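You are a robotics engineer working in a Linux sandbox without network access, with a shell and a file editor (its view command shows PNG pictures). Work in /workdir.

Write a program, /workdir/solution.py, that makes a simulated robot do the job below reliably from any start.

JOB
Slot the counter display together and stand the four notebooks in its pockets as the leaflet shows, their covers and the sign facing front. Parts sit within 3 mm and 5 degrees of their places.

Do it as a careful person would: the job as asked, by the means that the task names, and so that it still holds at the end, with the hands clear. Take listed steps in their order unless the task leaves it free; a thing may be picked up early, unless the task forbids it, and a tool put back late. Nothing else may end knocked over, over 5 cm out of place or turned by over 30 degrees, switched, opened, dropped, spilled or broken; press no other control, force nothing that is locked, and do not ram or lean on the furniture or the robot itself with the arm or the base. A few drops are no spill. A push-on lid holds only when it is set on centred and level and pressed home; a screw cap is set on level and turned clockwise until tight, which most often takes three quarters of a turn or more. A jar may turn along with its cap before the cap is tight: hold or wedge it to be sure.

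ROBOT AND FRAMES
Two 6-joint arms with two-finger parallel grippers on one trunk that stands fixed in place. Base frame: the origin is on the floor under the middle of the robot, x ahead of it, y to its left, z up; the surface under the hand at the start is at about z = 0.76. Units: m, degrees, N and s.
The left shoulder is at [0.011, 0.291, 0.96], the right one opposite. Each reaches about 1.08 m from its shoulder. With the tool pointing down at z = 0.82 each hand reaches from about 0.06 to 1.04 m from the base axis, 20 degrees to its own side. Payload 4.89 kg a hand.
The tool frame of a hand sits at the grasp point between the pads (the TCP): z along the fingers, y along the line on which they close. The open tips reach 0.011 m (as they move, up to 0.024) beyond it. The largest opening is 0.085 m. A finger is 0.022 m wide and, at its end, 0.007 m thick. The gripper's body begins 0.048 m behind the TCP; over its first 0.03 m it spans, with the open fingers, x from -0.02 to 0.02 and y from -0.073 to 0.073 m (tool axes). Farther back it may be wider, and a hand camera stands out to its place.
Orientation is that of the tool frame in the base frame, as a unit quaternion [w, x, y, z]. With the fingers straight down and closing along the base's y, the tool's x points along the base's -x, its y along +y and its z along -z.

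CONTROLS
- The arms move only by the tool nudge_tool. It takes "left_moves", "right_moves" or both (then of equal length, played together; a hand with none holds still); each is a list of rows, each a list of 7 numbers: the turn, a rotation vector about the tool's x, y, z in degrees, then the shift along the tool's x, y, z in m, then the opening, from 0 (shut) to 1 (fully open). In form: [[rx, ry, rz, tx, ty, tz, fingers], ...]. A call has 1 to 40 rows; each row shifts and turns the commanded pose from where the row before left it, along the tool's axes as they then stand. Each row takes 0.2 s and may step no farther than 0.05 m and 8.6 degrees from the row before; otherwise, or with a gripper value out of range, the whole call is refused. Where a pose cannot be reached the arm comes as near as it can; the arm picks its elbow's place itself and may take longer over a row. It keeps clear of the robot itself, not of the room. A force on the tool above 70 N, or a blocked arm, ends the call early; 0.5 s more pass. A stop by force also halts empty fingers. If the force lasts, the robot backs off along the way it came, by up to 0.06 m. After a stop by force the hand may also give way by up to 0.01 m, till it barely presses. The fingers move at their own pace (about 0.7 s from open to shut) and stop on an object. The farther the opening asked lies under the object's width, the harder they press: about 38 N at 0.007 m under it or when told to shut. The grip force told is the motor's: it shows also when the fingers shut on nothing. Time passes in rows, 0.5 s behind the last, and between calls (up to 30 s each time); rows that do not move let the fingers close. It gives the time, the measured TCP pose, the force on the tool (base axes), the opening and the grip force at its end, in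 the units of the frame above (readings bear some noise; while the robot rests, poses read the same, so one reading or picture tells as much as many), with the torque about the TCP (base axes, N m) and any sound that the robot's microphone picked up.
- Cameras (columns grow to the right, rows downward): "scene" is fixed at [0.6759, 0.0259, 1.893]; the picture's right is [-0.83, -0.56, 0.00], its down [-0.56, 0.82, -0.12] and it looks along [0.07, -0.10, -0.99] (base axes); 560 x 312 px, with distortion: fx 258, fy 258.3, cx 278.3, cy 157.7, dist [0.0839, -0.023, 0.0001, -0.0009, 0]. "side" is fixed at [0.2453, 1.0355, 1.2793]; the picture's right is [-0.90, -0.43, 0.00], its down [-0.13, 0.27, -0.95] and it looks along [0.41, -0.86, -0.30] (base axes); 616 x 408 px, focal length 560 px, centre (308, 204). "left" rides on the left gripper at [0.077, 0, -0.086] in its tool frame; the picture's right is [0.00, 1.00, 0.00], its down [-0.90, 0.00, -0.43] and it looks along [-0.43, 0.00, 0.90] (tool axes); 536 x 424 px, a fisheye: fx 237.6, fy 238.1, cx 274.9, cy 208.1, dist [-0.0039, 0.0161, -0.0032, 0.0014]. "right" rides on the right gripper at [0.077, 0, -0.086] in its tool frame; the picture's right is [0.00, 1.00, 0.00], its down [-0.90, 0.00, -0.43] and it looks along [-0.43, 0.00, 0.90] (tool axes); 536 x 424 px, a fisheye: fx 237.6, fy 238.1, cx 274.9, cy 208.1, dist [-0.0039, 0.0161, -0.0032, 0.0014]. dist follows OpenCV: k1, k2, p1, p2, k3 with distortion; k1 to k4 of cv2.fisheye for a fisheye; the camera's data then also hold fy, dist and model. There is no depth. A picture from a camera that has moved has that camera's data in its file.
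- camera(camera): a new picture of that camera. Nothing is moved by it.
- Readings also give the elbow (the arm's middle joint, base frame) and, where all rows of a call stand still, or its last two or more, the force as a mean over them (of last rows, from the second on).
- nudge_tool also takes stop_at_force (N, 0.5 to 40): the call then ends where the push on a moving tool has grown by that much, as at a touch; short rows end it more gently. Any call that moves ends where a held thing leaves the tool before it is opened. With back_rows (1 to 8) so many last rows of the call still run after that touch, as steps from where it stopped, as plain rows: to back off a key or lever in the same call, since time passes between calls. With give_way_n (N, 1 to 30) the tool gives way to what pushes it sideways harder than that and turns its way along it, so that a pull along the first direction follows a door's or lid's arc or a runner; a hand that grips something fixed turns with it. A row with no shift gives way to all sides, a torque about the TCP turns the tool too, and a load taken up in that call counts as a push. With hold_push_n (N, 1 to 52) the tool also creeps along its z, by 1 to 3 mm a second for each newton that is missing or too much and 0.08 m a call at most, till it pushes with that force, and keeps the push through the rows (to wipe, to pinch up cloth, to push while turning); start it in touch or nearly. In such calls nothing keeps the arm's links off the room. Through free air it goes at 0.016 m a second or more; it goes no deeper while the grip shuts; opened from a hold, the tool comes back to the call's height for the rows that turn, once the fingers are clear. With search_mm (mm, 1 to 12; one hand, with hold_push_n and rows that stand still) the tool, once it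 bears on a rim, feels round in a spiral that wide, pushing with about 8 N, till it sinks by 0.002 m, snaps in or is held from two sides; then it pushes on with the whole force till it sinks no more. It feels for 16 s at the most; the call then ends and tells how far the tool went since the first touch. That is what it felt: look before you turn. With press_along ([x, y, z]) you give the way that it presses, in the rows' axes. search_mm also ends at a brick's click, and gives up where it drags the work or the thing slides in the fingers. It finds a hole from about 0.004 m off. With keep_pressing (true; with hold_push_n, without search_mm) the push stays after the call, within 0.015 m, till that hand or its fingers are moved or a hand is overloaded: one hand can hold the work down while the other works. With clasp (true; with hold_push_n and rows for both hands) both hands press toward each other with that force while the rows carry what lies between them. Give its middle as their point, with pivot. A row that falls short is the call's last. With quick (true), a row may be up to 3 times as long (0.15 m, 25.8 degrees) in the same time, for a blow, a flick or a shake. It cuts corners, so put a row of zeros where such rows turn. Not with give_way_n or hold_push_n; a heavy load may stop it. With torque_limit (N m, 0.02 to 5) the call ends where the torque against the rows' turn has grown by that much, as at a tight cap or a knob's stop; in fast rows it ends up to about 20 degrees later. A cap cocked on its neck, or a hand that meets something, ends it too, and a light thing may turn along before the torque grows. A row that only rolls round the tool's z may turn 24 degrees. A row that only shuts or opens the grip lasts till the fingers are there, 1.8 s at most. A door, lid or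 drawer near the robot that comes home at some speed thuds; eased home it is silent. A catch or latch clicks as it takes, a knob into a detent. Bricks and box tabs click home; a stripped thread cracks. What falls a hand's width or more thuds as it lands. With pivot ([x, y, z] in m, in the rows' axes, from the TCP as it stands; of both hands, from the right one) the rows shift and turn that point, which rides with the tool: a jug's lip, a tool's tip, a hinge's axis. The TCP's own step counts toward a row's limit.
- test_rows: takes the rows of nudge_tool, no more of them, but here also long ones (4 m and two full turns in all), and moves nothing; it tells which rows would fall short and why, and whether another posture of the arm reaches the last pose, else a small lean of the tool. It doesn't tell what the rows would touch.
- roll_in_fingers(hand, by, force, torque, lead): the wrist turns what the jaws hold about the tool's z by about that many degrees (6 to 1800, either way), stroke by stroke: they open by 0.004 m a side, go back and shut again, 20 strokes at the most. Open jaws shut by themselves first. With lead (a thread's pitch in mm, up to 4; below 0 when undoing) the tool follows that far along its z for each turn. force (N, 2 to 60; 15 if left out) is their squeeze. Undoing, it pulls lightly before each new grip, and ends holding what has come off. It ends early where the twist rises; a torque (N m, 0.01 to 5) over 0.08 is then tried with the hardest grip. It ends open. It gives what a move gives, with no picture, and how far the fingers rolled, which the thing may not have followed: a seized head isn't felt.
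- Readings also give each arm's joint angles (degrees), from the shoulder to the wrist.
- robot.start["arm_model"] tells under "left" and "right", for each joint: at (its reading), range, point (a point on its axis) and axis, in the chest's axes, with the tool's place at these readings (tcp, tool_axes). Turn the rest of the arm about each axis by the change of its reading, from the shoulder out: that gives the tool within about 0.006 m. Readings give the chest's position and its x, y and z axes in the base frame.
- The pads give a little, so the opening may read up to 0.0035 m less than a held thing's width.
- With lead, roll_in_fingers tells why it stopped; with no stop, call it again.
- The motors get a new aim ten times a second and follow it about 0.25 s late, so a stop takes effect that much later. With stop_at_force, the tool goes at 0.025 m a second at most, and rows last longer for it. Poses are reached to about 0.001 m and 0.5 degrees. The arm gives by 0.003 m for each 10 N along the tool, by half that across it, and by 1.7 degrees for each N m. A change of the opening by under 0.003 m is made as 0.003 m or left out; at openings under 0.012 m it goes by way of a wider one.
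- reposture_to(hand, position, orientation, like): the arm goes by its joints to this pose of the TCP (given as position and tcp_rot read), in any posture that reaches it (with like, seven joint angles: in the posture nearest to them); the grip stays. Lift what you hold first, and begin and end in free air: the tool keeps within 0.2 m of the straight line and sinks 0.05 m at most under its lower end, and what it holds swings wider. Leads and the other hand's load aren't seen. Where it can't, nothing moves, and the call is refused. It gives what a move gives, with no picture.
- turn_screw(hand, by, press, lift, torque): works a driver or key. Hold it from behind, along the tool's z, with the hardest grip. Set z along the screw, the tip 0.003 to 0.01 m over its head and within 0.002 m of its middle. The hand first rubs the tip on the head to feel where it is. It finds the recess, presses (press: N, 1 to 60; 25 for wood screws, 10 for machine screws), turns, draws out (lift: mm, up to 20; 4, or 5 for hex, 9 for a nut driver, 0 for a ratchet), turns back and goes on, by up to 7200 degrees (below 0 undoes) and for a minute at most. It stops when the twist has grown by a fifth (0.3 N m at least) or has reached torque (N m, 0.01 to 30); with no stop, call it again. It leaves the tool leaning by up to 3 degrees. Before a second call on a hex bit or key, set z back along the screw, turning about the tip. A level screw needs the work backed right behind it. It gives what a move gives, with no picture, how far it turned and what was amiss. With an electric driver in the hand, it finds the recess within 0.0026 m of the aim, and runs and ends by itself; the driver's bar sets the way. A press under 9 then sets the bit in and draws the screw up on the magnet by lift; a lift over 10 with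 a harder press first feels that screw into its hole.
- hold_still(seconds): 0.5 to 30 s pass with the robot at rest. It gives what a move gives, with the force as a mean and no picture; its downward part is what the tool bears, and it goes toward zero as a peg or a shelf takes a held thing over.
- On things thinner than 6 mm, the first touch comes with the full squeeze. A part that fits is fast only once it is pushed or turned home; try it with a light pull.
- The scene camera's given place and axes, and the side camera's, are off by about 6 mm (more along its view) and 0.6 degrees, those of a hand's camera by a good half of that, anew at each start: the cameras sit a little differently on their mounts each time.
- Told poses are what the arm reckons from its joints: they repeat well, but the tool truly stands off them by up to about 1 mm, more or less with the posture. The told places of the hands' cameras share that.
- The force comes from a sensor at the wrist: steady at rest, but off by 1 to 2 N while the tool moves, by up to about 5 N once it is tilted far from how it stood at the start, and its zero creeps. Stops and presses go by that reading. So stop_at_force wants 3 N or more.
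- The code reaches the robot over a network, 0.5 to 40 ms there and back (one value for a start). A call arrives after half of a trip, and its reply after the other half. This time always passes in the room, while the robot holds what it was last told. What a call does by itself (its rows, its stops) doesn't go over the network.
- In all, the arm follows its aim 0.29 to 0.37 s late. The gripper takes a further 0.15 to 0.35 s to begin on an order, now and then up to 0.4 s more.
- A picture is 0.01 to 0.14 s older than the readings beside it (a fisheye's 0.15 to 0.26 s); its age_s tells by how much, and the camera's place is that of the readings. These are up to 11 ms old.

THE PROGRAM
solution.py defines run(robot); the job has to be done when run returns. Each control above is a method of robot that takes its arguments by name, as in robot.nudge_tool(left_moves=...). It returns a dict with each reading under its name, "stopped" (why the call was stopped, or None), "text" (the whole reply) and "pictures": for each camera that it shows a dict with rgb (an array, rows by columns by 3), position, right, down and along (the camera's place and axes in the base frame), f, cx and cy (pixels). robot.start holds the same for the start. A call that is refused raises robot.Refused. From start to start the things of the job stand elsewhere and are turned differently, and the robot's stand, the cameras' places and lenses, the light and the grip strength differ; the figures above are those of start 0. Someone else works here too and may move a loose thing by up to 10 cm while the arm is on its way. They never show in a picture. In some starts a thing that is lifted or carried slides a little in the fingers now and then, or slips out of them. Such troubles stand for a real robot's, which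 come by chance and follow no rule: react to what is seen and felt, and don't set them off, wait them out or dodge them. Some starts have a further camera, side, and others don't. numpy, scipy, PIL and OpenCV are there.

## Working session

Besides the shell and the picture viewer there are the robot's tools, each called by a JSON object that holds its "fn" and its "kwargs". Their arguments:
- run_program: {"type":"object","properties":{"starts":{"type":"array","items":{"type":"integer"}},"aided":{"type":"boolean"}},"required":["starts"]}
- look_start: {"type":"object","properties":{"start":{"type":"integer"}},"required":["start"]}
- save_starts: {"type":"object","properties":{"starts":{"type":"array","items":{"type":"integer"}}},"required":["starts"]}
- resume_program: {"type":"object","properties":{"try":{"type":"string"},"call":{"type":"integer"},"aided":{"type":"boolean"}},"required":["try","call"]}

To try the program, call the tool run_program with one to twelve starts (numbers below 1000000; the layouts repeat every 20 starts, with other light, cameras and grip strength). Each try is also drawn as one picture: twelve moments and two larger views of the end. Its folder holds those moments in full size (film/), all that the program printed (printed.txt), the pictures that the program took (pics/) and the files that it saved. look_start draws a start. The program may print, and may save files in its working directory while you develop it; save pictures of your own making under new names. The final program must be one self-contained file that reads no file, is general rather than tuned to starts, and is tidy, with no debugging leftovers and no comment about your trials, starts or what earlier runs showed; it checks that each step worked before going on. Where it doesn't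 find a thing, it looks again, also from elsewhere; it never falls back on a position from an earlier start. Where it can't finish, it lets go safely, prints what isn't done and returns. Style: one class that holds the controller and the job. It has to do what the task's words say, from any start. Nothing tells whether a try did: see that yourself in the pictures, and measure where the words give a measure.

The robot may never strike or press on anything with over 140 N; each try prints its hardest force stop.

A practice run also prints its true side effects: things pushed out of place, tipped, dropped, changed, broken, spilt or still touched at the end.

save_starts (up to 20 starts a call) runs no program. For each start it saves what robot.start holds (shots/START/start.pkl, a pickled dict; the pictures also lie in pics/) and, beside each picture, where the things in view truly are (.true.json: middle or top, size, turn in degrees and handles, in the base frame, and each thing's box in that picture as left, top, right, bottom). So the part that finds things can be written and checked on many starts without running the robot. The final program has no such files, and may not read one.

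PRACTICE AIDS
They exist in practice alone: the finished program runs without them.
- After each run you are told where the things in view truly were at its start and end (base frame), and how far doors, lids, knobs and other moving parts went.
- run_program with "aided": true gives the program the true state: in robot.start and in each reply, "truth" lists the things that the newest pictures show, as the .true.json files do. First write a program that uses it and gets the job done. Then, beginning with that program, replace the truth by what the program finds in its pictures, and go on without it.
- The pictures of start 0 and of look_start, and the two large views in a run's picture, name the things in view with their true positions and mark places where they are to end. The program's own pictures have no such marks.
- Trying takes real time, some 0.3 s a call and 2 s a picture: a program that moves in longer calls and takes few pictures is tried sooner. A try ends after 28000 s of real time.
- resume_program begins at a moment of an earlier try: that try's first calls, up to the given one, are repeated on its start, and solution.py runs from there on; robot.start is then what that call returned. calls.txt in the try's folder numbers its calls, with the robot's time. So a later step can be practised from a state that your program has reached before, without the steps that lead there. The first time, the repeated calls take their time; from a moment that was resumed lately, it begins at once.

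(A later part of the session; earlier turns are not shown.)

```bash
cd /workdir && cat src/d_ctl.py
```

```text
# ---------------------------------------------------------------- the controller and the job

CAMERA_PLACE = np.array([0.077, 0.0, -0.086])
CAMERA_AIM = unit(np.array([-0.3, 0.0, 0.95]))
FINGER_ROOM = 13 * MM
LEAST_ROOM = 8.4 * MM
FAIR_MATCH = 0.45
GOOD_MATCH = 0.55
DETOUR_COST = 0.6
ATTEMPTS = 4
AIM_GAINS = np.repeat((0.6, 0.3), 3)
NOWHERE = np.array([[0.0, 0.0, -9.0, 0.0]])
NoWay = LookupError


class DisplayBuilder:
    """Drives both arms and builds the display. A step that fails raises RuntimeError."""

    def __init__(self, robot):
        self.robot = robot
        self.reading = robot.start
        chest = frame(robot.start["chest position"], np.array(robot.start["chest axes"]).T)
        self.arms = {hand: arm_geometry(robot.start["arm_model"][hand], chest) for hand in HANDS}
        self.aim = {hand: self.tool(hand) for hand in HANDS}
        self.opening = {hand: FULL_GAP for hand in HANDS}
        self.held = {hand: None for hand in HANDS}
        self.mounts = {hand: Record(pose=np.eye(4), on=None) for hand in HANDS}
        self.table = TABLE
        self.bodies = []
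        self.build_kit()

    def build_kit(self):
        """The base, the racks, and the parts with their seats in the racks and in the display.

        A seat has the part's pose in it, the height at which the part enters it, the play that
        the part has there, and whether its mouth has to be felt for. A snug seat also has the
        height under which the part stands by itself, and the spots to press it home on."""
        def body(name, shape, **more):
            return Record(name=name, shape=shape, on=None, pose=np.eye(4), support=0.0, **more)

        def seat(on, pose, mouth, play, narrow=False, firm=2.5, spots=()):
            return Record(on=on, pose=pose, mouth=mouth * MM, hover=(mouth + 20) * MM, play=play,
                          narrow=narrow, firm=firm * MM, spots=[np.array(spot) * MM for spot in spots])

        def rack(name, heading, half_width, half_length, height, rows, half_gap):
            made = body(name, rack_shape(half_width, half_length, height, rows, half_gap), heading=heading)
            made.seats = [seat(made, shift(0, y * MM, RACK_FLOOR * MM), height - RACK_FLOOR,
                               spread((1.5, 0.3, 0.2), (1.2, 0.1, 0.2)), narrow=True) for y in rows]
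            return made

        def part(name, shape, start, home):
            made = body(name, shape, seat=start, home=home, grasps=face_grasps(shape),
                        thickness=2 * shape.high[1], done=False)
            made.on, made.pose = start.on, start.pose
            return made

        self.base = base = body("base", base_shape(), heading=0)
        self.racks = [rack("panel rack", -90, 85, 99, 30, (-75, -25, 25, 75), 2.5),
                      rack("notebook rack", -90, 50, 99, 43, (-75, -25, 25, 75), 4),
                      rack("cheek rack", 0, 33, 64, 26, (-40, 0, 40), 2.5)]
        panel_seats, notebook_seats, cheek_seats = (made.seats for made in self.racks)
        cheek, across, close = cheek_shape(), turn("z", -90), spread(0.3, (0.7, 0.2, 0.2))
        cheeks = [part(name + " cheek", cheek, start,
                       seat(base, shift(0, y * MM, (BASE_TOP - TAB) * MM), TAB, close, narrow=True,
                            firm=8, spots=[(19, 0, 96)]))
                  for name, start, y in zip(("left", "middle", "right"), cheek_seats[::-1], CHEEK_PLACES)]
        panels = [part(name, panel_shape(name), start,
                       seat(base, shift(CHEEK_SLOTS[name][0] * MM, 0, BASE_TOP * MM) @ across, mouth, close,
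                            firm=CHEEK_SLOTS[name][1] - 10,
                            spots=[(x, 0, PANEL_HEIGHTS[name]) for x in (-80, 80)]))
                  for name, start, mouth in zip(PANEL_HEIGHTS, panel_seats, (47, 59, 71, 80))]
        notebooks = {colour: part(colour + " notebook", notebook_shape(colour), start,
                                  seat(base, frame(np.array(POCKETS[colour]) * MM) @ across, mouth,
                                       spread((1.5, 1.5, 0.3), (2, 0.3, 1))))
                     for colour, start, mouth in zip(("green", "purple", "red", "orange"), notebook_seats,
                                                     (80, 75, 80, 75))}
        self.parts = cheeks + panels[:3] + [notebooks[colour] for colour in POCKETS] + panels[3:]

    # ------------------------------------------------------------ readings

    def tool(self, hand):
        axes = Rotation.from_quat(np.roll(self.reading[hand + "_tcp_rot"], -1)).as_matrix()
        return frame(self.reading[hand + "_position"], axes)

    def joints(self, hand):
        return np.array(self.reading[hand + "_joint angles"])[self.arms[hand].used] * DEG

    def gap(self, hand):
        return float(np.clip(self.reading[hand + "_finger_gap"], 0, FULL_GAP))

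    def force(self, hand):
        return np.array(self.reading[hand + "_ft_force"])

    def robot_balls(self, hand, tool=None, gap=None):
        """Balls of an arm and its hand, as they stand or with the tool at another pose."""
        arm = self.arms[hand]
        joints = self.joints(hand)[None] if tool is None else solve_joints(arm, tool[None])[0]
        tool = self.tool(hand) if tool is None else tool
        balls = gripper_balls(round(self.gap(hand), 3) if gap is None else gap)
        return np.concatenate([placed(tool, balls), forward(arm, joints)[1][0]])

    def look(self, hand):
        picture = self.robot.camera(camera=hand)["pictures"][hand]
        own = gripper_balls(round(self.gap(hand), 3))
        own = placed(self.tool(hand), own[own[:, 0] < 0.05])
        balls = np.concatenate([own + (0, 0, 0, MM), self.robot_balls(OTHER[hand]) + (0, 0, 0, 2 * MM)])
        return make_view(picture, hand, self.mounts[hand], balls)

    # ------------------------------------------------------------ motion

    def send(self, hand, poses, **options):
        """Move through poses, one row each; give the reason if the robot stopped early.

        Rows count from the robot's commanded pose, which aim follows with the readings' help."""
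        opening = min(1.0, self.opening[hand] / FULL_GAP)
        for first in range(0, len(poses), 40):
            rows, at = [], self.aim[hand]
            for pose in poses[first:first + 40]:
                step = to_step(inverse(at) @ pose)
                rows.append([float(value) for value in (*step[3:] / DEG, *step[:3], opening)])
                at = pose
            self.reading = self.robot.nudge_tool(**{hand + "_moves": rows}, **options)
            stopped, tool = self.reading["stopped"], self.tool(hand)
            if stopped and "row's line" in stopped:
                way = unit(at[:3, 3] - self.aim[hand][:3, 3])
                at = frame(at[:3, 3] + way * (way @ (tool - at)[:3, 3]), at[:3, :3])
            elif stopped:
                at = tool
            elif first + 40 >= len(poses):
                error = to_step(inverse(at) @ tool)
                at = at @ to_pose(error * np.where(np.abs(error) > spread(2, 0.8), 1, AIM_GAINS))
            self.aim[hand] = at
            if self.held[hand]:
                self.held[hand].part.pose = tool @ self.held[hand].pose
            if stopped:
                return stopped
        return None

    def line(self, hand, goal, step=0.02, rest=2, **options):
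        """Move straight to a pose."""
        start = self.aim[hand]
        distance, angle = apart(start, goal)
        count = int(np.ceil(max(distance / step, angle / 5, 1e-6)))
        poses = [between(start, goal, (i + 1) / count) for i in range(count)]
        return self.send(hand, poses + [goal] * rest, **options)

    def set_fingers(self, hand, opening):
        if abs(opening - self.opening[hand]) > MM:
            self.opening[hand] = opening
            self.send(hand, [self.aim[hand]] * 3)

    def clearances(self, hand, joints, gap, other, ignore=None):
        """For each set of joint angles, the distances from the arm and its load to each body,
        the table, the leaflet behind the base, and the other arm's balls."""
        carried, hold = gripper_balls(gap), self.held[hand]
        if hold:
            rim = hold.part.shape.skin[np.abs(hold.part.shape.skin[:, 1, 1]) < 0.5, 0]
            points = np.concatenate([rim[::2], hold.part.shape.skin[::23, 0]])
            carried, ignore = np.r_[carried, placed(hold.pose, np.insert(points, 3, 2 * MM, 1))], hold.part
        tools, links = forward(self.arms[hand], joints)
        balls = np.concatenate([placed(tools, carried), links], 1)
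        x, y, z = np.moveaxis(carry(inverse(self.base.pose), balls[..., :3]), -1, 0)
        leaflet = np.max([(0.135 + 0.45 * z - x) * 0.9, np.abs(y) - 0.27, z - 0.3], 0)
        return np.stack([body_clearance(balls, body) for body in self.bodies if body is not ignore]
                        + [(z - balls[..., 3]).min(1), (leaflet - balls[..., 3]).min(1),
                           ball_clearance(balls, other) / 2], 1)

    def route(self, hand, goal, gap):
        """Joint angles of the corners of a free way from where the hand is to the goal.

        The way keeps a margin from everything, which may shrink toward an end that is tight."""
        arm, other = self.arms[hand], self.robot_balls(OTHER[hand])
        poses = np.array([self.aim[hand], goal])
        ends = solve_joints(arm, poses)[0]
        at_ends = self.clearances(hand, ends, gap, other)
        at_ends -= 0.2 * np.abs(at_ends) + MM

        def free(joints):
            away = cdist(forward(arm, joints)[0][:, :3, 3], poses[:, :3, 3])
            needed = np.minimum(0.02, (at_ends + 0.08 * away[..., None]).min(1))
            return np.all(self.clearances(hand, joints, gap, other) >= needed, 1)

        def free_between(first, last):
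            line = np.linspace(first, last, 2 + int(np.linalg.norm((first - last) * LEVERS) / 0.008))
            return free(line[len(line) // 8::4]).all() and free(line).all()

        def samples(count=60):
            chance = np.random.default_rng(0)
            for size in (0.5, 0.8, 1, 0.3) * 4:
                share = np.clip(chance.uniform(-0.5, 1.5, (count, 1)), 0, 1)
                tools = forward(arm, ends[0] + share * (ends[1] - ends[0]))[0]
                ways = chance.normal((-0.04, 0, 0.1), (0.1, 0.14, 0.07), (count, 3))
                tools[:, :3, 3] += size * ways * (chance.random((count, 3)) < (0.5, 0.5, 0.9))
                turns = size * chance.normal(0, 0.3, (count, 3)) * (chance.random((count, 1)) < 0.3)
                joints, ease = solve_joints(arm, tools @ to_pose(np.c_[0 * turns, turns]))
                yield from joints[(ease > 8) & free(joints)]

        way = list(ends) if free_between(*ends) else find_way(*ends, samples(), free_between)
        if way is None:
            raise NoWay(f"the {hand} hand finds no free way")
        return way

    def travel(self, hand, goal, opening=None, **options):
        """Move round obstacles to a pose, slowing at the corners and setting the fingers on the way."""
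        opening = self.opening[hand] if opening is None else opening
        pace = 0.025 if self.held[hand] else 0.036
        for _ in range(3):
            distance, angle = apart(self.aim[hand], goal)
            if distance < 0.5 * MM and angle < 0.2:
                break
            corners = self.route(hand, goal, round(max(self.gap(hand), opening), 3))
            poses = []
            for first, last in zip(corners, corners[1:]):
                fine = forward(self.arms[hand], np.linspace(first, last, 9))[0]
                distance, angle = np.max(list(map(apart, fine[:-1], fine[1:])), 0) * 8
                count = int(max(distance / pace, angle / 6)) + 4
                speeds = np.minimum(3, np.minimum(np.arange(count) + 0.5, count - 0.5 - np.arange(count)))
                shares = np.cumsum(speeds)[:, None] / speeds.sum()
                poses += list(forward(self.arms[hand], first + shares * (last - first))[0])
            self.opening[hand] = opening
            stopped = self.send(hand, poses + [goal] * 3, **options)
            self.check_hold(hand)
            if stopped:
                raise RuntimeError(f"the {hand} hand was stopped on its way: {stopped}")
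        if apart(self.aim[hand], goal)[0] > 5 * MM:
            raise NoWay(f"the {hand} hand does not reach its goal")
        self.set_fingers(hand, opening)

    def park(self, hand):
        self.travel(hand, shift(0.45, 0.36 * SIDE[hand], 1.12) @ DOWN)

    def check_hold(self, hand):
        hold = self.held[hand]
        if hold and abs(self.gap(hand) - hold.part.thickness) > 2.5 * MM:
            self.held[hand] = None
            raise RuntimeError(f"the {hold.part.name} left the fingers")

    # ------------------------------------------------------------ looking

    def viewpoints(self, hand, target, cost, others):
        """Free tool poses whose camera looks at the target, the cheapest first.

        cost is given the tool poses, the directions from the target to the camera, and the
        camera's distances."""
        yaw, lean, side, distance = lattice(around(120, 15), np.arange(-60, 31, 10), around(45, 15),
                                            (0.19, 0.23, 0.28, 0.34)).T
        axes = Rotation.from_euler("ZYX", np.c_[yaw, lean, side], degrees=True).as_matrix()
        tools = np.tile(np.eye(4), (len(axes), 1, 1))
        tools[:, :3, :3] = axes @ DOWN[:3, :3]
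        outward = -tools[:, :3, :3] @ CAMERA_AIM
        tools[:, :3, 3] = target + outward * distance[:, None] - tools[:, :3, :3] @ CAMERA_PLACE
        joints, ease = solve_joints(self.arms[hand], tools)
        costs = (cost(tools, outward, distance) + np.maximum(0, 30 - ease) / 60
                 + np.maximum(0, 65 * DEG - joints[:, 3]))
        for index in np.argsort(costs):
            if ease[index] > 15 and self.clearances(hand, joints[index][None], FULL_GAP, others).min() > 0.025:
                yield tools[index]

    def go_to_first(self, hand, poses):
        """Go, with open fingers, to the first of the poses that the hand finds a way to."""
        for pose, _ in zip(poses, range(6)):
            try:
                return self.travel(hand, pose, FULL_GAP)
            except NoWay:
                continue
        raise NoWay(f"the {hand} hand finds no place to look from")

    def look_at(self, hand, target, wish, distance):
        """Take a picture of a point, with the tool turned about as wished."""
        def cost(tools, _, distances):
            return turned(tools, wish) + 4 * np.abs(distances - distance)

        self.go_to_first(hand, self.viewpoints(hand, target, cost, self.robot_balls(OTHER[hand])))
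        return self.look(hand)

    def find(self, views, body, near=None):
        """Search the table for the base or a rack with its parts; give how well it matches."""
        members = family(body, self.bodies)
        others = [other for other in self.bodies if all(other is not member for member in members)]
        spots = lattice(np.arange(0.45, 1.11, 0.015), np.arange(-0.7, 0.71, 0.015))
        if near is not None:
            spots = spots[np.linalg.norm(spots - near[:2], axis=1) < 0.2]
        for other in others:
            probes = np.insert(spots, 2, TABLE + 4 * MM, 1)
            local = carry(inverse(other.pose), probes)
            spots = spots[np.min([solid_distance(block, local) for block in other.shape.solids], 0) > 0.015]
        points = np.concatenate([carry(inverse(body.pose) @ m.pose, m.shape.skin[:, 0]) for m in members])
        colours = np.concatenate([m.shape.colours for m in members])
        pick = np.nonzero(~np.isin(colours, ("white", "any")) & (points[:, 2] > 10 * MM))[0]
        pick = np.random.default_rng(0).permutation(pick)[:120]
        poses = np.tile(turn("z", body.heading), (len(spots), 1, 1))
        poses[:, :3, 3] = np.insert(spots, 2, TABLE, 1)
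        rough = sum(look_up(view, view.tints, [view.names.index(c) for c in colours[pick]],
                            points[pick], poses).mean(1) for view in views)
        trials = []
        for _ in range(3):
            centre = spots[rough.argmax()]
            rough = np.where(np.linalg.norm(spots - centre, axis=1) < 0.08, -1, rough)
            for yaw in around(60, 12):
                relocate(body, shift(*centre, self.table) @ turn("z", body.heading + yaw), self.bodies)
                steps = lattice(around(0.048, 0.008), around(0.048, 0.008), [0], [0], [0], [0])
                trials.append((search(views, body, self.bodies, steps, coarse=True), body.pose))
        results = []
        for _, pose in sorted(trials, key=lambda trial: -trial[0])[:5]:
            relocate(body, pose, self.bodies)
            self.shuffle(views, body, 0.012, 9, coarse=True)
            results.append((self.shuffle(views, body, 0.004, 3), body.pose))
        score, pose = max(results, key=lambda result: result[0])
        relocate(body, pose, self.bodies)
        return score

    def shuffle(self, views, body, reach, angle, coarse=False):
        """Search about the present place of a thing that stands on the table."""
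        steps = lattice(around(reach, reach / 3), around(reach, reach / 3), [0], [0], [0],
                        around(angle, angle / 3) * DEG)
        return search(views, body, self.bodies, steps, coarse=coarse)

    def freedoms(self, body):
        """How far a thing on the table, and each part in it, may be from where it is expected."""
        heading = np.arctan2(body.pose[1, 0], body.pose[0, 0]) / DEG
        level = shift(*body.pose[:2, 3], self.table) @ turn("z", heading)
        return ([(body, spread((5, 5, 1), (0.15, 0.15, 3)), level)]
                + [(part, part.seat.play, part.seat.pose) for part in family(body, self.bodies)[1:]])

    def match(self, views, members):
        return agreement(views, members, self.bodies, np.eye(4)[None]).mean()

    def locate(self, views, body):
        """Bring the place of the base or a rack up to date; tell whether the views show it."""
        members = family(body, self.bodies)
        before = [member.pose for member in members]
        for effort in range(3):
            if effort == 1:
                self.shuffle(views, body, 0.012, 6, coarse=True)
            elif effort == 2:
                self.find(views, body, near=body.pose[:3, 3])
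            self.shuffle(views, body, 0.003, 0.9)
            refine(views, members, self.bodies, self.freedoms(body))
            if self.match(views, members) > GOOD_MATCH:
                return True
            for member, pose in zip(members, before):
                member.pose = pose
        return False

    def survey(self):
        """Find the base and the racks from above, from further places if need be."""
        for hand in HANDS:
            start = self.aim[hand]
            self.line(hand, frame(np.r_[start[:2, 3], max(1.15, start[2, 3])], start[:3, :3]), 0.03, 0)
        missing = [self.base] + self.racks
        for x, y, lean in ((0.58, 0.24, -10), (0.65, 0.4, 0), (0.5, 0.15, -20)):
            for hand in HANDS:
                self.line(hand, shift(x, y * SIDE[hand], 1.15) @ turn("y", lean) @ DOWN, 0.03, 4)
            views = [self.look(hand) for hand in HANDS]
            for body in list(missing):
                members = family(body, self.parts)
                self.bodies += members
                if self.find(views, body) > FAIR_MATCH:
                    missing = [other for other in missing if other is not body]
                else:
                    del self.bodies[-len(members):]
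            if not missing:
                return views
        raise RuntimeError("not found: " + ", ".join(body.name for body in missing))

    def calibrate(self, hand):
        """Work out how the camera sits on the hand from several views of the base."""
        base, mount, views = self.base, self.mounts[hand], []
        side = SIDE[hand]
        for yaw, lean, tilt in ((0, 0, 0), (0, -35, 0), (-70 * side, -10, 0), (-20 * side, 0, -30 * side),
                                (0, 10, 20 * side), (60 * side, 0, 0)):
            wish = turn("z", yaw) @ turn("y", lean) @ turn("x", tilt) @ DOWN
            views.append(self.look_at(hand, carry(base.pose, (0, 0, BASE_TOP * MM)), wish, 0.22))
        self.shuffle(views, base, 0.009, 2, coarse=True)
        level = frame(np.r_[base.pose[:2, 3], TABLE], base.pose[:3, :3])
        free = [(mount, spread(4, 0.4), np.eye(4)), (base, spread((10, 10, 2), (0.1, 0.1, 2)), level)]
        refine(views, [base], self.bodies, free, (8, 6, 4, 3))
        free += [(view, spread(0.3, 0.05), np.eye(4)) for view in views]
        refine(views, [base], self.bodies, free, (2, 1.5, 1.5))
        if base.support < 0.5:
            raise RuntimeError(f"the {hand} camera does not see the base clearly")
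        self.table = base.pose[2, 3]

    # ------------------------------------------------------------ choosing a grasp

    def stand_off(self, part, grasp):
        """The tool pose, in the part's frame, from which the open fingers slide onto it."""
        skin = carry(inverse(grasp), part.shape.skin[:, 0])
        depth = 0.024 - skin[np.abs(skin[:, 0]) < 0.016, 2].min()
        return grasp @ shift(z=-depth - 0.012)

    def sweep(self, part, pose, grasp, rise):
        """Tool poses on the way onto a part at a pose, and up with it."""
        tool, stand_off = pose @ grasp, pose @ self.stand_off(part, grasp)
        return np.array([between(tool, stand_off, share) for share in (0, 0.25, 0.5, 1)]
                        + [shift(z=rise * share) @ tool for share in (0.3, 0.6, 1)])

    def plan_grasp(self, part, seat):
        """The hand and the grasp that serve best both where the part is and in the given seat."""
        grasps, shares = part.grasps
        goal, rise, gap = seat.on.pose @ seat.pose, part.seat.hover, part.thickness + FINGER_ROOM
        plain = (3 * np.maximum(0, 0.65 - shares) + 0.5 * np.arccos(-grasps[:, 2, 2].clip(-1, 1))
                 + 0.5 * np.abs(grasps[:, 0, 3]) / part.shape.high[0])
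        costs = []
        for hand in HANDS:
            stations = (part.pose, shift(z=rise) @ part.pose, goal, shift(z=seat.hover) @ goal)
            solved = [solve_joints(self.arms[hand], station @ grasps) for station in stations]
            ease = np.min([ease for _, ease in solved], 0)
            roll = np.max([np.abs(joints[:, 5]) for joints, _ in solved], 0)
            cost = plain + np.maximum(0, 35 - ease) / 25 + 0.03 * roll ** 2
            cost += 0.2 * (SIDE[hand] * (part.pose[1, 3] - goal[1, 3]) < 0)
            costs.append(np.where((ease > 10) & (grasps[:, 2, 2] < 0.01), cost, np.inf))
        costs = np.concatenate(costs)
        order = np.argsort(costs)[:np.isfinite(costs).sum()]
        others = [body for body in self.bodies if body is not part]
        best = Record(cost=np.inf)
        for first in range(0, len(order), 100):
            batch = order[first:first + 100]
            if costs[batch[0]] > best.cost:
                break
            room = np.full(len(batch), 8 * MM)
            for pose in (part.pose, goal):
                balls = placed(pose @ grasps[batch % len(grasps)], gripper_balls(gap))
                for body in others:
                    if np.linalg.norm(body.pose[:2, 3] - pose[:2, 3]) < 0.35:
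                        room = np.minimum(room, body_clearance(balls, body, 8 * MM))
            for index, least in zip(batch, room):
                if least > 3 * MM and costs[index] + 60 * (8 * MM - least) < best.cost:
                    hand, grasp = HANDS[index // len(grasps)], grasps[index % len(grasps)]
                    tools = np.concatenate([self.sweep(part, part.pose, grasp, rise),
                                            self.sweep(part, goal, grasp, seat.hover)])
                    joints, ease = solve_joints(self.arms[hand], tools)
                    found = self.clearances(hand, joints, gap, NOWHERE, part).min(0)
                    least = min(least, found[:-2].min(), found[-2] + 0.03)
                    cost = costs[index] + 60 * (8 * MM - least)
                    if least > 3 * MM and ease.min() > 10 and cost < best.cost:
                        best = Record(cost=cost, hand=hand, grasp=grasp)
        return best
```

```bash
cd /workdir && cat src/e_job.py
```

```text
    def plan_detour(self, part):
        """A move within the part's rack that makes the part easier to take, if one is worth it."""
        best = Record(cost=self.plan_grasp(part, part.home).cost - DETOUR_COST, mover=None)
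        if best.cost < 0 or part.on is self.base:
            return best
        neighbours = family(part.on, self.bodies)[1:]
        free = [seat for seat in part.on.seats if all(other.seat is not seat for other in neighbours)]
        for mover in neighbours if free else ():
            cost = self.plan_grasp(mover, free[0]).cost
            before = mover.seat, mover.pose
            mover.seat, mover.pose = free[0], part.on.pose @ free[0].pose
            cost += self.plan_grasp(part, part.home).cost
            mover.seat, mover.pose = before
            if cost < best.cost:
                best = Record(cost=cost, mover=mover, seat=free[0])
        return best

    # ------------------------------------------------------------ taking a part

    def post_watch(self, hand, seat):
        """Bring the other hand to where it sees the held part's face as the part enters the seat."""
        hold, goal = self.held[hand], seat.on.pose @ seat.pose
        tools = self.sweep(hold.part, goal, inverse(hold.pose), seat.hover)[[0, 3, 6]]
        others = np.concatenate([self.robot_balls(hand, tool) for tool in tools])

        def cost(tools, outward, distances):
            return (2 * np.abs(outward[:, 2] - 0.55) + 3 * np.maximum(0, 0.7 - np.abs(outward @ goal[:3, 1]))
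                    + 4 * np.abs(distances - 0.23) + 0.3 * turned(tools, DOWN))

        target = goal[:3, 3] + UP * (seat.mouth + 0.01)
        self.go_to_first(OTHER[hand], self.viewpoints(OTHER[hand], target, cost, others))

    def approach(self, part, seat):
        """Bring a hand before the part, following the part if it has been moved."""
        for _ in range(5):
            plan = self.plan_grasp(part, seat)
            if not np.isfinite(plan.cost):
                raise RuntimeError(f"no grasp brings the {part.name} to its place")
            hand, grasp, planned = plan.hand, plan.grasp, part.pose
            tool = planned @ grasp
            self.park(OTHER[hand])
            view = self.look_at(hand, tool[:3, 3] - 0.03 * UP, tool, 0.28)
            if not self.locate([view], part.on):
                self.seek(hand, part.on)
            if apart(planned, part.pose)[0] > 0.012:
                continue
            planned, above = part.pose, self.aim[hand]
            self.set_fingers(hand, part.thickness + FINGER_ROOM)
            self.travel(hand, planned @ self.stand_off(part, grasp), stop_at_force=12)
            if self.locate([self.look(hand)], part.on) and apart(planned, part.pose)[0] < 5 * MM:
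                return hand, grasp
            self.travel(hand, above, stop_at_force=12)
        raise RuntimeError(f"the {part.name} is not where the hand can take it")

    def seek(self, hand, body):
        """Look for the base or a rack from higher up and from other sides."""
        for yaw, lean in ((0, 0), (-40 * SIDE[hand], -20), (30 * SIDE[hand], -30)):
            view = self.look_at(hand, body.pose[:3, 3], turn("z", yaw) @ turn("y", lean) @ DOWN, 0.34)
            if self.locate([view], body):
                return
        raise RuntimeError(f"the {body.name} is not to be found")

    def grip(self, part, seat):
        """Close a hand on a part; give that hand."""
        hand, grasp = self.approach(part, seat)
        stand_off = part.pose @ self.stand_off(part, grasp)
        self.line(hand, stand_off, 0.006)
        blocked = self.line(hand, part.pose @ grasp, 0.005, stop_at_force=6)
        if not blocked:
            self.set_fingers(hand, 0.0)
        if blocked or abs(self.gap(hand) - part.thickness) > 2 * MM:
            self.set_fingers(hand, part.thickness + FINGER_ROOM)
            self.line(hand, stand_off, 0.01)
            raise RuntimeError(f"the fingers missed the {part.name}")
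        self.held[hand] = Record(part=part, grasp=grasp, pose=inverse(grasp))
        part.on = None
        return hand

    def pick(self, part, seat):
        """Take a part and lift it clear; give the hand that holds it."""
        hand = self.grip(part, seat)
        self.line(hand, shift(z=part.seat.hover) @ self.aim[hand], 0.004)
        self.check_hold(hand)
        return hand

    # ------------------------------------------------------------ setting a part

    def measure_hold(self, hand, seat):
        """Measure, with both cameras, how the held part stands to what it is to be set in."""
        hold, holder = self.held[hand], seat.on
        part = hold.part
        views = own, watching = self.look(hand), self.look(OTHER[hand])
        self.check_hold(hand)
        if self.match(views, family(holder, self.bodies)) < FAIR_MATCH and not self.locate(views, holder):
            raise RuntimeError(f"the {holder.name} does not show")
        for reach, angle in ((0, 0), (6 * MM, 4), (0.024, 24)):
            if reach:
                steps = lattice(around(reach, reach / 6), [0], around(reach, reach / 6), [0],
                                around(angle, angle / 8) * DEG, [0])
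                search(views, part, self.bodies, steps, inverse(hold.pose), coarse=True)
            free = self.freedoms(holder) + [(part, spread((5, 0.5, 5), (0.3, 4, 0.3)), part.pose),
                                            (watching, spread(1.5, 0.3), np.eye(4))]
            refine(views, family(holder, self.bodies) + [part], self.bodies, free, (4, 3, 2, 1.5, 1.5))
            if part.support > 0.55:
                hold.pose = inverse(self.tool(hand)) @ part.pose
                return
            part.pose = self.tool(hand) @ hold.pose
        raise RuntimeError(f"the {part.name} does not show in the fingers")

    def offset(self, part, seat, height=0.0):
        """How far the ends of the part's foot are from their places: along, across and in height."""
        foot = np.outer((-1, 1), (part.shape.high[0], 0, 0))
        goal = seat.on.pose @ seat.pose @ shift(z=height)
        return np.abs(carry(inverse(goal) @ part.pose, foot) - foot).max(0)

    def height(self, part, seat):
        return (inverse(seat.on.pose @ seat.pose) @ part.pose)[2, 3]

    def over(self, hand, seat, height):
        """The tool pose that has the held part at a height over its seat."""
        return shift(z=height) @ seat.on.pose @ seat.pose @ inverse(self.held[hand].pose)

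    def align(self, hand, seat):
        """Bring the held part just over the mouth of its seat."""
        part, height = self.held[hand].part, seat.mouth + 3 * MM
        for _ in range(6):
            self.measure_hold(hand, seat)
            off = self.offset(part, seat, height)
            if np.all(off < (1.5 * MM, 1.0 * MM, 2.5 * MM)):
                return
            if np.hypot(*off[:2]) > 8 * MM:
                self.travel(hand, self.over(hand, seat, seat.hover))
            else:
                self.line(hand, self.over(hand, seat, height), 0.005, stop_at_force=6)
        if np.any(off > 3 * MM):
            raise RuntimeError(f"the {part.name} does not come over its place")

    def lower(self, hand, seat, level, force):
        """Let the held part down to a level in its seat, or till it bears that force."""
        part, start = self.held[hand].part, self.aim[hand]
        height = self.height(part, seat)
        levels = [height]
        while levels[-1] > level or len(levels) < 2:
            careful = levels[-1] > seat.mouth - 4 * MM or levels[-1] < 3 * MM
            levels.append(levels[-1] - (1 if careful else 2.5) * MM)
        self.send(hand, [shift(z=step - height) @ start for step in levels[1:]], stop_at_force=force)
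        self.check_hold(hand)

    def enter(self, hand, seat):
        """Bring the held part's foot into the mouth of its seat, feeling for it if need be."""
        part = self.held[hand].part
        self.lower(hand, seat, seat.mouth - 8 * MM, 4)
        if seat.narrow and self.height(part, seat) > seat.mouth - 2.5 * MM:
            down = [float(value) for value in -self.aim[hand][2, :3]]
            self.send(hand, [self.aim[hand]] * 2, hold_push_n=10, search_mm=2.5, press_along=down)
            self.check_hold(hand)
        return self.height(part, seat) < seat.mouth - 2.5 * MM

    def sink(self, hand, seat):
        """Let the held part down, or push it, till it would stand by itself."""
        part = self.held[hand].part
        for force in (13, 21) if seat.spots else (4, 7):
            if self.height(part, seat) > MM:
                self.lower(hand, seat, -(4 + 0.7 * force) * MM, force)
            if self.height(part, seat) < seat.firm:
                return True
        self.measure_hold(hand, seat)
        return self.height(part, seat) < seat.firm

    def insert(self, hand, seat):
        part = self.held[hand].part
        self.travel(hand, self.over(hand, seat, seat.hover))
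        self.post_watch(hand, seat)
        for _ in range(4):
            self.align(hand, seat)
            if self.enter(hand, seat) and self.sink(hand, seat):
                return
            rise = seat.mouth + 6 * MM - self.height(part, seat)
            if self.line(hand, shift(z=rise) @ self.aim[hand], 0.003, stop_at_force=4):
                return
        raise RuntimeError(f"the {part.name} does not go into the {seat.on.name}")

    def release(self, hand, seat):
        hold = self.held[hand]
        part = hold.part
        self.held[hand] = None
        part.on, part.seat = seat.on, seat
        self.set_fingers(hand, part.thickness + LEAST_ROOM)
        away = self.aim[hand] @ inverse(hold.grasp) @ self.stand_off(part, hold.grasp)
        self.line(hand, away @ shift(z=-0.01), 0.005, 3, stop_at_force=4)

    def pressing_poses(self, hand, part, rise):
        """Tool poses that set the lowest edge of the shut finger tips across the part's spots."""
        spots = carry(part.seat.on.pose @ part.seat.pose, np.array(part.seat.spots))
        for lean, yaw in lattice((-10, -25, -40, -55), (-35, -20, -55)):
            tool = turn("z", yaw * SIDE[hand]) @ turn("y", lean) @ DOWN @ shift(-0.011, 0, -finger_tip(0))
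            tools = np.array([frame(spot + UP * height) @ tool for height in (0, rise) for spot in spots])
            joints, ease = solve_joints(self.arms[hand], tools)
            if ease.min() > 20 and self.clearances(hand, joints, 0.0, NOWHERE, part).min() > 4 * MM:
                return tools[:len(spots)]
        raise NoWay(f"the {hand} hand cannot press on the {part.name}")

    def press(self, hand, tool, start, level, force):
        """Press from one height over a tool pose to another; give the height that is left."""
        self.travel(hand, shift(z=start) @ tool, 0.0)
        self.line(hand, shift(z=level) @ tool, 0.003, 0, stop_at_force=force)
        left = (self.tool(hand) - tool)[2, 3]
        self.line(hand, shift(z=start) @ tool, 0.01, 0)
        return left

    def press_home(self, hand, part):
        """Press a part down, end by end in short stages, till it stands on the base."""
        height = max(0.0, self.height(part, part.seat))
        start, levels = 2 * height + 0.015, np.arange(height - 8 * MM, 0, -8 * MM)
        tools = self.pressing_poses(hand, part, start)
        self.park(OTHER[hand])
        for level, force in [(level, 20) for level in levels] + [(-0.02, 14), (-0.025, 26), (-0.03, 40)]:
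            heights = [self.press(hand, tool, start, level, force) for tool in tools]
            if level < 0 and max(heights) < 2 * MM:
                return
        raise RuntimeError(f"the {part.name} does not go home")

    def seated(self, views, part):
        """Whether the views show the part in its seat."""
        holder = part.seat.on
        free = [entry for entry in self.freedoms(holder) if entry[0] is not part]
        free += [(part, spread(3, 3), part.seat.pose)] + [(view, spread(1.5, 0.3), np.eye(4)) for view in views[1:]]
        refine(views, family(holder, self.bodies), self.bodies, free, (4, 3, 2, 1.5))
        middle = frame((part.shape.low + part.shape.high) / 2)
        distance, angle = apart(holder.pose @ part.seat.pose @ middle, part.pose @ middle)
        return part.support > 0.5 and distance < 2.6 * MM and angle < 3

    def retrieve(self, part, seat):
        raise NoWay(f"the {part.name} is lost")

    def move(self, part, seat):
        """Take a part to a seat, from where the last attempt left it, and check that it stands there."""
        hand = next((hand for hand in HANDS if self.held[hand]), None)
        if hand is None and part.on is None:
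            self.retrieve(part, seat)
        if hand is None and part.seat is seat and seat.spots:
            hand = self.plan_grasp(part, seat).hand
            self.seek(hand, seat.on)
        else:
            hand = hand or self.pick(part, seat)
            self.insert(hand, seat)
            self.release(hand, seat)
        if seat.spots:
            self.press_home(hand, part)
            self.set_fingers(hand, FULL_GAP)
        part.pose = seat.on.pose @ seat.pose
        views = [self.look(hand)] + ([] if seat.spots else [self.look(OTHER[hand])])
        if not self.seated(views, part):
            raise RuntimeError(f"the {part.name} does not sit right")

    def persist(self, step, *arguments):
        """Carry out a step, with further attempts if it fails."""
        for attempts_left in range(ATTEMPTS)[::-1]:
            try:
                return step(*arguments)
            except (RuntimeError, NoWay) as trouble:
                if not attempts_left:
                    raise
                print(f"{trouble}; trying again")

    # ------------------------------------------------------------ the job

    def prepare(self):
        views = self.survey()
        for hand in HANDS:
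            self.calibrate(hand)
            self.park(hand)
        for rack in self.racks:
            self.locate(views, rack)

    def build(self):
        self.prepare()
        for part in self.parts:
            if part.done:
                continue
            detour = self.plan_detour(part)
            if detour.mover:
                self.persist(self.move, detour.mover, detour.seat)
            self.persist(self.move, part, part.home)
            part.done = True
        for hand in HANDS:
            self.park(hand)


def run(robot):
    DisplayBuilder(robot).build()
```

```bash
cd /workdir && cat src/z_dbg.py build.py; cat replay.py zoom.py recheck.py t_plan.py devlib.py
```

```text
# ================================================================ DEBUG APPENDIX (not in the final program)
import os, pickle, sys, time, traceback
np.set_printoptions(precision=2, suppress=True, linewidth=200)
LOG = []


def all_bodies(J):
    return [J.base] + J.racks + J.parts


def all_seats(J):
    return [s for r in J.racks for s in r.seats] + [p.home for p in J.parts]


def dump_state(J):
    B, S = all_bodies(J), all_seats(J)
    idx = lambda L, x: next((i for i, y in enumerate(L) if y is x), None)
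    return dict(bodies=[dict(pose=b.pose.copy(), on=idx(B, b.on), seat=idx(S, getattr(b, 'seat', None)), done=getattr(b, 'done', None)) for b in B],
                used=[idx(B, b) for b in J.bodies], table=J.table, aim=dict(J.aim), opening=dict(J.opening),
                held={h: v and dict(vars(v), part=idx(B, v.part)) for h, v in J.held.items()},
                mounts={h: m.pose.copy() for h, m in J.mounts.items()},
                reading={k: v for k, v in J.reading.items() if k not in ('pictures', 'truth')})


def load_state(J, d):
    B, S = all_bodies(J), all_seats(J)
    for b, e in zip(B, d['bodies']):
        b.pose, b.on = e['pose'].copy(), None if e['on'] is None else B[e['on']]
        if e['done'] is not None:
            b.seat, b.done = None if e['seat'] is None else S[e['seat']], e['done']
    J.bodies = [B[i] for i in d['used']]
    J.table, J.aim, J.opening, J.reading = d['table'], dict(d['aim']), dict(d['opening']), d['reading']
    J.held = {h: v and Record(**dict(v, part=B[v['part']])) for h, v in d['held'].items()}
    for h in HANDS:
        J.mounts[h].pose = d['mounts'][h].copy()


def yaw_of(pose):
    return np.degrees(np.arctan2(pose[1, 0], pose[0, 0]))


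def mmdeg(pose):
    s = to_step(pose)
    return '%s %s' % (s[:3] / MM, s[3:] / DEG)


class Spy:
    def __init__(self, robot):
        self.robot, self.start, self.Refused, self.n, self.truth, self.t = robot, robot.start, robot.Refused, 0, None, 0

    def __getattr__(self, name):
        def call(**k):
            r = getattr(self.robot, name)(**k)
            self.n += 1
            self.t = r.get('time', self.t)
            if r.get('truth'):
                self.truth = r['truth']
            return r
        return call


class Debug(DisplayBuilder):
    depth, npic, ncase = 0, 0, 0

    def log(self, *a):
        line = '[%3d %4.0fs] ' % (self.robot.n, self.robot.t) + ' '.join(map(str, a))
        LOG.append(line)
        if '!!!' in line or line.endswith('END'):
            print(line[:200], flush=True)

    def case(self, kind, state, **more):
        self.ncase += 1
        pickle.dump(dict(kind=kind, before=state, after=dump_state(self), **more), open('case_%03d_%s.pkl' % (self.ncase, kind), 'wb'))

    def look(self, hand):
        view = super().look(hand)
        self.npic += 1
        view.index = self.npic
        lens = dict(view.lens, rgb=cv2.imencode('.png', view.lens['rgb'])[1])
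        pickle.dump(dict(lens=lens, hand=hand, balls=view.balls, truth=self.robot.truth), open('view_%03d.pkl' % self.npic, 'wb'))
        return view

    def send(self, hand, poses, **options):
        r = super().send(hand, poses, **options)
        e = inverse(poses[-1]) @ self.tool(hand)
        d, a = apart(poses[-1], self.tool(hand))
        lines = [l for l in self.reading['text'].split('\n') if l.split(':')[0] not in self.reading and l.strip()]
        if (r and not (options.get('stop_at_force') and 'changed by' in r and (self.held[hand] or not self.opening[hand]))) or (not r and (d > 2.5 * MM or a > 0.8)) or lines:
            self.log('  send', hand, len(poses), {k: v for k, v in options.items() if k != 'press_along'}, 'err', mmdeg(e), 'F', self.force(hand), 'gap %.1f' % (self.gap(hand) / MM), (r or '')[:110], [l[:200] for l in lines if not r or r not in l])
        return r

    def versus(self, body):
        if not self.robot.truth:
            return ''
        key = body.name.replace('rack', 'holder').split()
        c = carry(body.pose, (body.shape.low + body.shape.high) / 2)
        T = [t for t in self.robot.truth if key[-1] in t['name'] and (key[0] in t['name'] or key[-1] == 'cheek') and ('holder' in t['name']) == ('holder' in key)]
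        if not T:
            return ''
        t = min(T, key=lambda t: np.linalg.norm(c - t['centre']))
        return 'vs truth %s yaw %.1f tilt %s' % ((c - t['centre']) / MM, (yaw_of(body.pose) - t['yaw'] + 45) % 90 - 45, t.get('tilt'))

    def find(self, views, body, near=None):
        s = dump_state(self)
        r = super().find(views, body, near)
        self.case('find', s, views=[v.index for v in views], body=body.name, near=near)
        self.log('find', body.name, 'score %.2f' % r, body.pose[:3, 3] / MM, '%.1f' % yaw_of(body.pose), self.versus(body), 'case', self.ncase)
        return r

    def locate(self, views, body):
        s, p = dump_state(self), body.pose
        r = super().locate(views, body)
        self.case('locate', s, views=[v.index for v in views], body=body.name)
        m = family(body, self.bodies)
        self.log('locate', body.name, r, 'agree', agreement(views, m, self.bodies, np.eye(4)[None])[:, 0], 'sup', np.array([b.support for b in m]), 'moved', mmdeg(inverse(p) @ body.pose), self.versus(body), 'case', self.ncase)
        return r

    def calibrate(self, hand):
        s, n = dump_state(self), self.npic
        try:
            super().calibrate(hand)
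        finally:
            self.case('calibrate', s, views=list(range(n + 1, self.npic + 1)), hand=hand)
            self.log('calibrate', hand, mmdeg(self.mounts[hand].pose), 'base', self.base.pose[:3, 3] / MM, 'sup %.2f' % self.base.support, self.versus(self.base), 'case', self.ncase)

    def measure_hold(self, hand, seat):
        s, n, hold = dump_state(self), self.npic, self.held[hand]
        p, b = hold.pose, seat.on.pose
        try:
            super().measure_hold(hand, seat)
        finally:
            self.case('hold', s, views=list(range(n + 1, self.npic + 1)), hand=hand, seat=[i for i, x in enumerate(all_seats(self)) if x is seat][0])
            part = hold.part
            self.log('hold', part.name, 'vs seat', mmdeg(inverse(seat.on.pose @ seat.pose) @ part.pose), '| in hand', mmdeg(inverse(p) @ hold.pose), '| holder', mmdeg(inverse(b) @ seat.on.pose), 'sup %.2f %.2f' % (part.support, seat.on.support), 'case', self.ncase)

    def lower(self, hand, seat, level, force):
        f, part = self.force(hand), self.held[hand].part
        super().lower(hand, seat, level, force)
        self.log('lower', force, 'vs seat', mmdeg(inverse(seat.on.pose @ seat.pose) @ part.pose), 'dF', self.force(hand) - f)

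    def press(self, hand, spot, start, level, force):
        r = super().press(hand, spot, start, level, force)
        self.log('press y %.0f level %.0f force %d -> %.1f' % (spot[1, 3] / MM, level / MM, force, r / MM))
        return r

    def seated(self, views, part):
        s = dump_state(self)
        r = super().seated(views, part)
        self.case('seated', s, views=[v.index for v in views], body=part.name)
        self.log('seated', part.name, r, mmdeg(inverse(part.seat.on.pose @ part.seat.pose) @ part.pose), 'sup %.2f' % part.support, self.versus(part), 'case', self.ncase)
        return r

    def move(self, part, seat):
        pickle.dump(dump_state(self), open('state_%03d.pkl' % self.robot.n, 'wb'))
        plan = self.plan_grasp(part, seat)
        g = getattr(plan, 'grasp', np.eye(4))
        self.log('=== MOVE', part.name, 'to', seat.on.name, getattr(plan, 'hand', None), 'x %d z %d lean %d flip %d cost %.2f' % (g[0, 3] / MM, (g[2, 3] - part.shape.high[2]) / MM, round(np.degrees(np.arctan2(g[0, 2], -g[2, 2]))), g[1, 1] < 0, plan.cost))
        try:
            return super().move(part, seat)
        except Exception as e:
            self.log('!!! FAIL', repr(e))
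            raise


def guarded(J):
    try:
        J.build()
    except Exception:
        J.log(traceback.format_exc())
    pickle.dump(dump_state(J), open('state_end.pkl', 'wb'))
    try:
        J.robot.camera(camera='scene')
        T = J.robot.truth or []
        B = [t for t in T if t['name'] == 'display base']
        for p in J.parts if B else []:
            home = shift(*B[0]['centre'][:2], TABLE) @ turn('z', B[0]['yaw'] + 90) @ p.home.pose
            c = carry(home, (p.shape.low + p.shape.high) / 2)
            t = min(T, key=lambda t: np.linalg.norm(c - t['centre']) + (p.name.split()[-1] not in t['name']))
            J.log('final', p.name, t['name'], (t['centre'] - c) / MM, 'tilt', t.get('tilt'))
    except Exception:
        print(traceback.format_exc())
    J.log('END')
    sys.stdout.flush()
    open('log.txt', 'w').write('\n'.join(LOG) + '\n')


def run(robot):
    pickle.dump({k: v for k, v in robot.start.items()}, open('start.pkl', 'wb'))
    guarded(Debug(Spy(robot)))


def resumed(robot, run, state):
    start = pickle.load(open('/workdir/runs/%s/start.pkl' % run, 'rb'))
    spy = Spy(robot)
    spy.start = start
    J = Debug(spy)
    pickle.dump(start, open('start.pkl', 'wb'))
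    d = pickle.load(open('/workdir/runs/%s/%s' % (run, state), 'rb'))
    load_state(J, d.get('after', d))
    if state.startswith('state_') and state[6:9].isdigit():
        spy.n = int(state[6:9])
    return J
import sys,glob,pickle,os
core=''.join(open(f).read() for f in sorted(glob.glob('/workdir/src/[a-y]_*.py')))
if len(sys.argv)>1 and sys.argv[1]=='final': out=core
else:
    out=core+open('/workdir/src/z_dbg.py').read()
    if len(sys.argv)>1 and sys.argv[1]=='resume':
        run=os.path.basename(sorted(glob.glob('/workdir/runs/%s*'%sys.argv[2]))[-1])
        out+='\n\ndef run(robot):\n    J = resumed(robot, %r, %r)\n    J.prepare = lambda: None\n    guarded(J)\n'%(run,'state_%03d.pkl'%int(sys.argv[3]))
        print(run)
    elif len(sys.argv)>1: out+='\n\n'+open(sys.argv[1]).read()
compile(out,'solution.py','exec'); open('/workdir/solution.py','w').write(out); print(len(out.splitlines()),'lines')
import sys,glob,os
exec(''.join(open(f).read() for f in sorted(glob.glob('/workdir/src/[a-z]_*.py')))+open('/workdir/devlib.py').read())
_J={}
def rundir(r): return r if '/' in r else sorted(glob.glob('/workdir/runs/%s*'%r))[-1]
def builder(run):
    if run not in _J: _J[run]=DisplayBuilder(Record(start=load(rundir(run)+'/start.pkl')))
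    return _J[run]
def get_view(J,run,i):
    d=load(rundir(run)+'/view_%03d.pkl'%i); lens=dict(d['lens'],rgb=cv2.imdecode(d['lens']['rgb'],1))
    v=make_view(lens,d['hand'],J.mounts[d['hand']],d['balls']); v.truth=d['truth']; v.index=i; return v
def get_case(run,n,when='before'):
    c=load(glob.glob(rundir(run)+'/case_%03d_*.pkl'%n)[0]); J=builder(run); load_state(J,c[when])
    return J,c,[get_view(J,run,i) for i in c['views']]
def named(J,n): return next(b for b in all_bodies(J) if b.name==n)
def overlay(v,J,scale=2,crop=None,bodies=None,rot=True):
    im=cv2.resize(v.lens['rgb'][...,::-1],None,fx=scale,fy=scale,interpolation=cv2.INTER_CUBIC)
    for b in (J.bodies if bodies is None else bodies):
        for p in seen_edges(v,b,J.bodies)[1]:
            cv2.circle(im,tuple(np.round(((p+0.5)*scale-0.5)*8).astype(int)),6,(0,0,255) if b.on is not None else (0,200,0),-1,cv2.LINE_AA,3)
    if crop is not None:
        c=project(v.lens,carry(inverse(eye_of(v)),crop[0]))*scale; r=crop[1]*scale
        im=cv2.getRectSubPix(im,(int(2*r),int(2*r)),tuple(map(float,c)))
    return im[::-1,::-1] if rot else im
if __name__=='__main__':
    run=sys.argv[1]; ims=[]
    for n in sys.argv[2:]:
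        J,c,V=get_case(run,int(n),'after'); ims+=[overlay(v,J,1.5 if len(sys.argv)+len(V)<7 else 1) for v in V]
    cv2.imwrite('/workdir/v/o.png',mosaic(ims,2 if len(ims)<5 else 3))
import sys
a=sys.argv[1:]; sys.argv=sys.argv[:1]
exec(open('/workdir/replay.py').read().split("if __name__")[0])
# zoom.py RUN radius case...   (raw on top, overlay below)
run,r=a[0],int(a[1]); top=[];bot=[]
for n in a[2:]:
    J,c,V=get_case(run,int(n),'after')
    b=named(J,c['body']) if 'body' in c else (J.held[c['hand']].part if J.held.get(c['hand']) else J.base)
    mid=carry(b.pose,(b.shape.low+b.shape.high)/2)
    for v in V:
        s=max(1,int(1600/(2*r*len(V)*len(a[2:]))*10)/10); s=min(s,4)
        top.append(overlay(v,J,s,(mid,r),bodies=[])); bot.append(overlay(v,J,s,(mid,r)))
cv2.imwrite('/workdir/v/o.png',mosaic(top+bot,len(top)))
import sys
a=sys.argv[1:]; sys.argv=sys.argv[:1]
exec(open('/workdir/replay.py').read().split("if __name__")[0])
run=a[0]
for n in map(int,a[1:]):
    J,c,V=get_case(run,n); D=Debug.__new__(Debug); D.robot=Record(truth=V[0].truth)
    if c['kind']=='seated':
        p=named(J,c['body']); r=J.seated(V,p); print(n,'seated',p.name,r,mmdeg(inverse(p.seat.on.pose@p.seat.pose)@p.pose),'sup %.2f'%p.support,D.versus(p))
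    elif c['kind']=='locate':
        b=named(J,c['body']); r=J.locate(V,b); m=family(b,J.bodies); print(n,'locate',b.name,r,agreement(V,m,J.bodies,np.eye(4)[None])[:,0],np.array([x.support for x in m]),D.versus(b))
    elif c['kind']=='hold':
        h=c['hand']; it=iter(V); J.look=lambda hand: next(it); seat=all_seats(J)[c['seat']]; p=J.held[h].part; old=J.held[h].pose
        try: J.measure_hold(h,seat); r=True
        except Exception as e: r=repr(e)
        print(n,'hold',p.name,r,mmdeg(inverse(seat.on.pose@seat.pose)@p.pose),'in hand',mmdeg(inverse(old)@J.held[h].pose),'sup %.2f'%p.support,D.versus(p)); del J.look
import time,sys,glob
exec(''.join(open(f).read() for f in sorted(glob.glob('src/[a-e]_*.py')))+open('devlib.py').read())
class Fake:
    """kinematic stand-in"""
    def __init__(s,d): s.start=d; s.state=dict(d); s.rows=0; s.calls=0; s.J=None; s.minease=99; s.minroom=1
    def nudge_tool(s,**k):
        s.calls+=1; J=s.J
        for h in HANDS:
            if h+'_moves' in k:
                T=J.aim[h].copy()
                for r in k[h+'_moves']:
                    assert np.linalg.norm(r[:3])<8.6 and np.linalg.norm(r[3:6])<0.05,r
                    T=T@to_pose(np.r_[r[3:6],np.array(r[:3])*DEG]); s.rows+=1
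                    q,e=solve_joints(J.arms[h],T[None]); s.minease=min(s.minease,e[0])
                s.state[h+'_position']=T[:3,3]; s.state[h+'_tcp_rot']=np.roll(Rotation.from_matrix(T[:3,:3]).as_quat(),1)
                a=np.array(s.state[h+'_joint angles'],float); a[J.arms[h].used]=q[0]/DEG; s.state[h+'_joint angles']=a
                s.state[h+'_finger_gap']=max(r[6]*FULL_GAP,s.thick)
        s.state['stopped']=None
        return dict(s.state)
class Blind(DisplayBuilder):
    def look(s,h): return Record()
    def locate(s,v,b): return True
    def measure_hold(s,h,seat): pass
    def seated(s,v,p): return True
    def lower(s,h,seat,level,force): super().lower(h,seat,max(level,0),force)
    def release(s,h,seat): s.robot.thick=0; super().release(h,seat)
    def pick(s,p,seat): s.robot.thick=p.thickness; return super().pick(p,seat)
def setup(i,cls=DisplayBuilder):
    d=load(f'shots/{i}/start.pkl'); F=Fake(d); J=cls(F); F.J=J; F.thick=0; R=true_racks(i)
    J.bodies=[J.base]+J.racks+J.parts
    for b in [J.base]+J.racks: relocate(b,R[b.name],J.bodies)
    return J
def desc(p,pl):
    g=pl.grasp
    return '%s%d,%d/%d%s c%.1f'%(pl.hand[0].upper(),g[0,3]/MM,(g[2,3]-p.shape.high[2])/MM,round(np.degrees(np.arctan2(g[0,2],-g[2,2]))),'f' if g[1,1]<0 else '',pl.cost)
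if __name__=='__main__':
  for i in (map(int,sys.argv[1:]) if len(sys.argv)>1 else range(20)):
    t=time.time(); J=setup(i,Blind); out=''
    try:
        for h in HANDS: J.line(h,shift(0.58,0.24*SIDE[h],1.15)@DOWN)
        for h in HANDS: J.park(h)
        for p in J.parts:
            d=J.plan_detour(p)
            if d.mover: out+=' [%s %s]'%(d.mover.name,desc(d.mover,J.plan_grasp(d.mover,d.seat))); J.move(d.mover,d.seat)
            out+=' '+desc(p,J.plan_grasp(p,p.home))+'|'
            J.move(p,p.home)
        for h in HANDS: J.park(h)
    except (RuntimeError,LookupError) as ex: out+=' FAIL %s %s'%(p.name,ex)
    print(i,J.base.pose[:2,3],out,'calls',J.robot.calls,'rows',J.robot.rows,'ease %.0f'%J.robot.minease,'%.0fs'%(time.time()-t))
import glob,json,pickle
def load(f): return pickle.load(open(f,'rb'))
def truth(i):
    T={}
    for f in glob.glob(f'/workdir/shots/{i}/pics/*.true.json'):
        for t in json.load(open(f))['things']: T[(t['name'],tuple(t['centre']))]=t
    return list(T.values())
BASES={0:(0.85,-0.08),2:(0.80,-0.08),9:(0.75,-0.03),10:(0.8,0.02),12:(0.75,0.07)}
def true_racks(i):
    T=truth(i); g=lambda w:[t for t in T if w in t['name']]
    b=g('base'); b=b[0]['centre'][:2] if b else BASES[i]
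    out={'base':frame((*b,TABLE))}
    def rack(c,yaw): return frame((c[0],c[1],TABLE))@turn('z',yaw)
    ch=sorted(g('plywood cheek'),key=lambda t:t['centre'][1]); d=np.subtract(ch[2]['centre'],ch[0]['centre'])
    out['cheek rack']=rack(ch[1]['centre'],np.degrees(np.arctan2(d[1],d[0]))-90)
    a,c=np.array(g('low')[0]['centre']),np.array(g('tall')[0]['centre']); d=c-a
    out['panel rack']=rack(a+0.75*d,np.degrees(np.arctan2(d[1],d[0]))-90)
    a,c=np.array(g('green')[0]['centre']),np.array(g('orange')[0]['centre']); d=c-a
    out['notebook rack']=rack(a+0.5*d,np.degrees(np.arctan2(d[1],d[0]))-90)
    return out
def mosaic(ims,cols):
    h=max(i.shape[0] for i in ims); w=max(i.shape[1] for i in ims)
    ims=[cv2.copyMakeBorder(i,0,h-i.shape[0],0,w-i.shape[1],0) for i in ims]
    while len(ims)%cols: ims.append(ims[0]*0)
    return np.vstack([np.hstack(ims[i:i+cols]) for i in range(0,len(ims),cols)])
np.set_printoptions(precision=2,suppress=True,linewidth=170)
```

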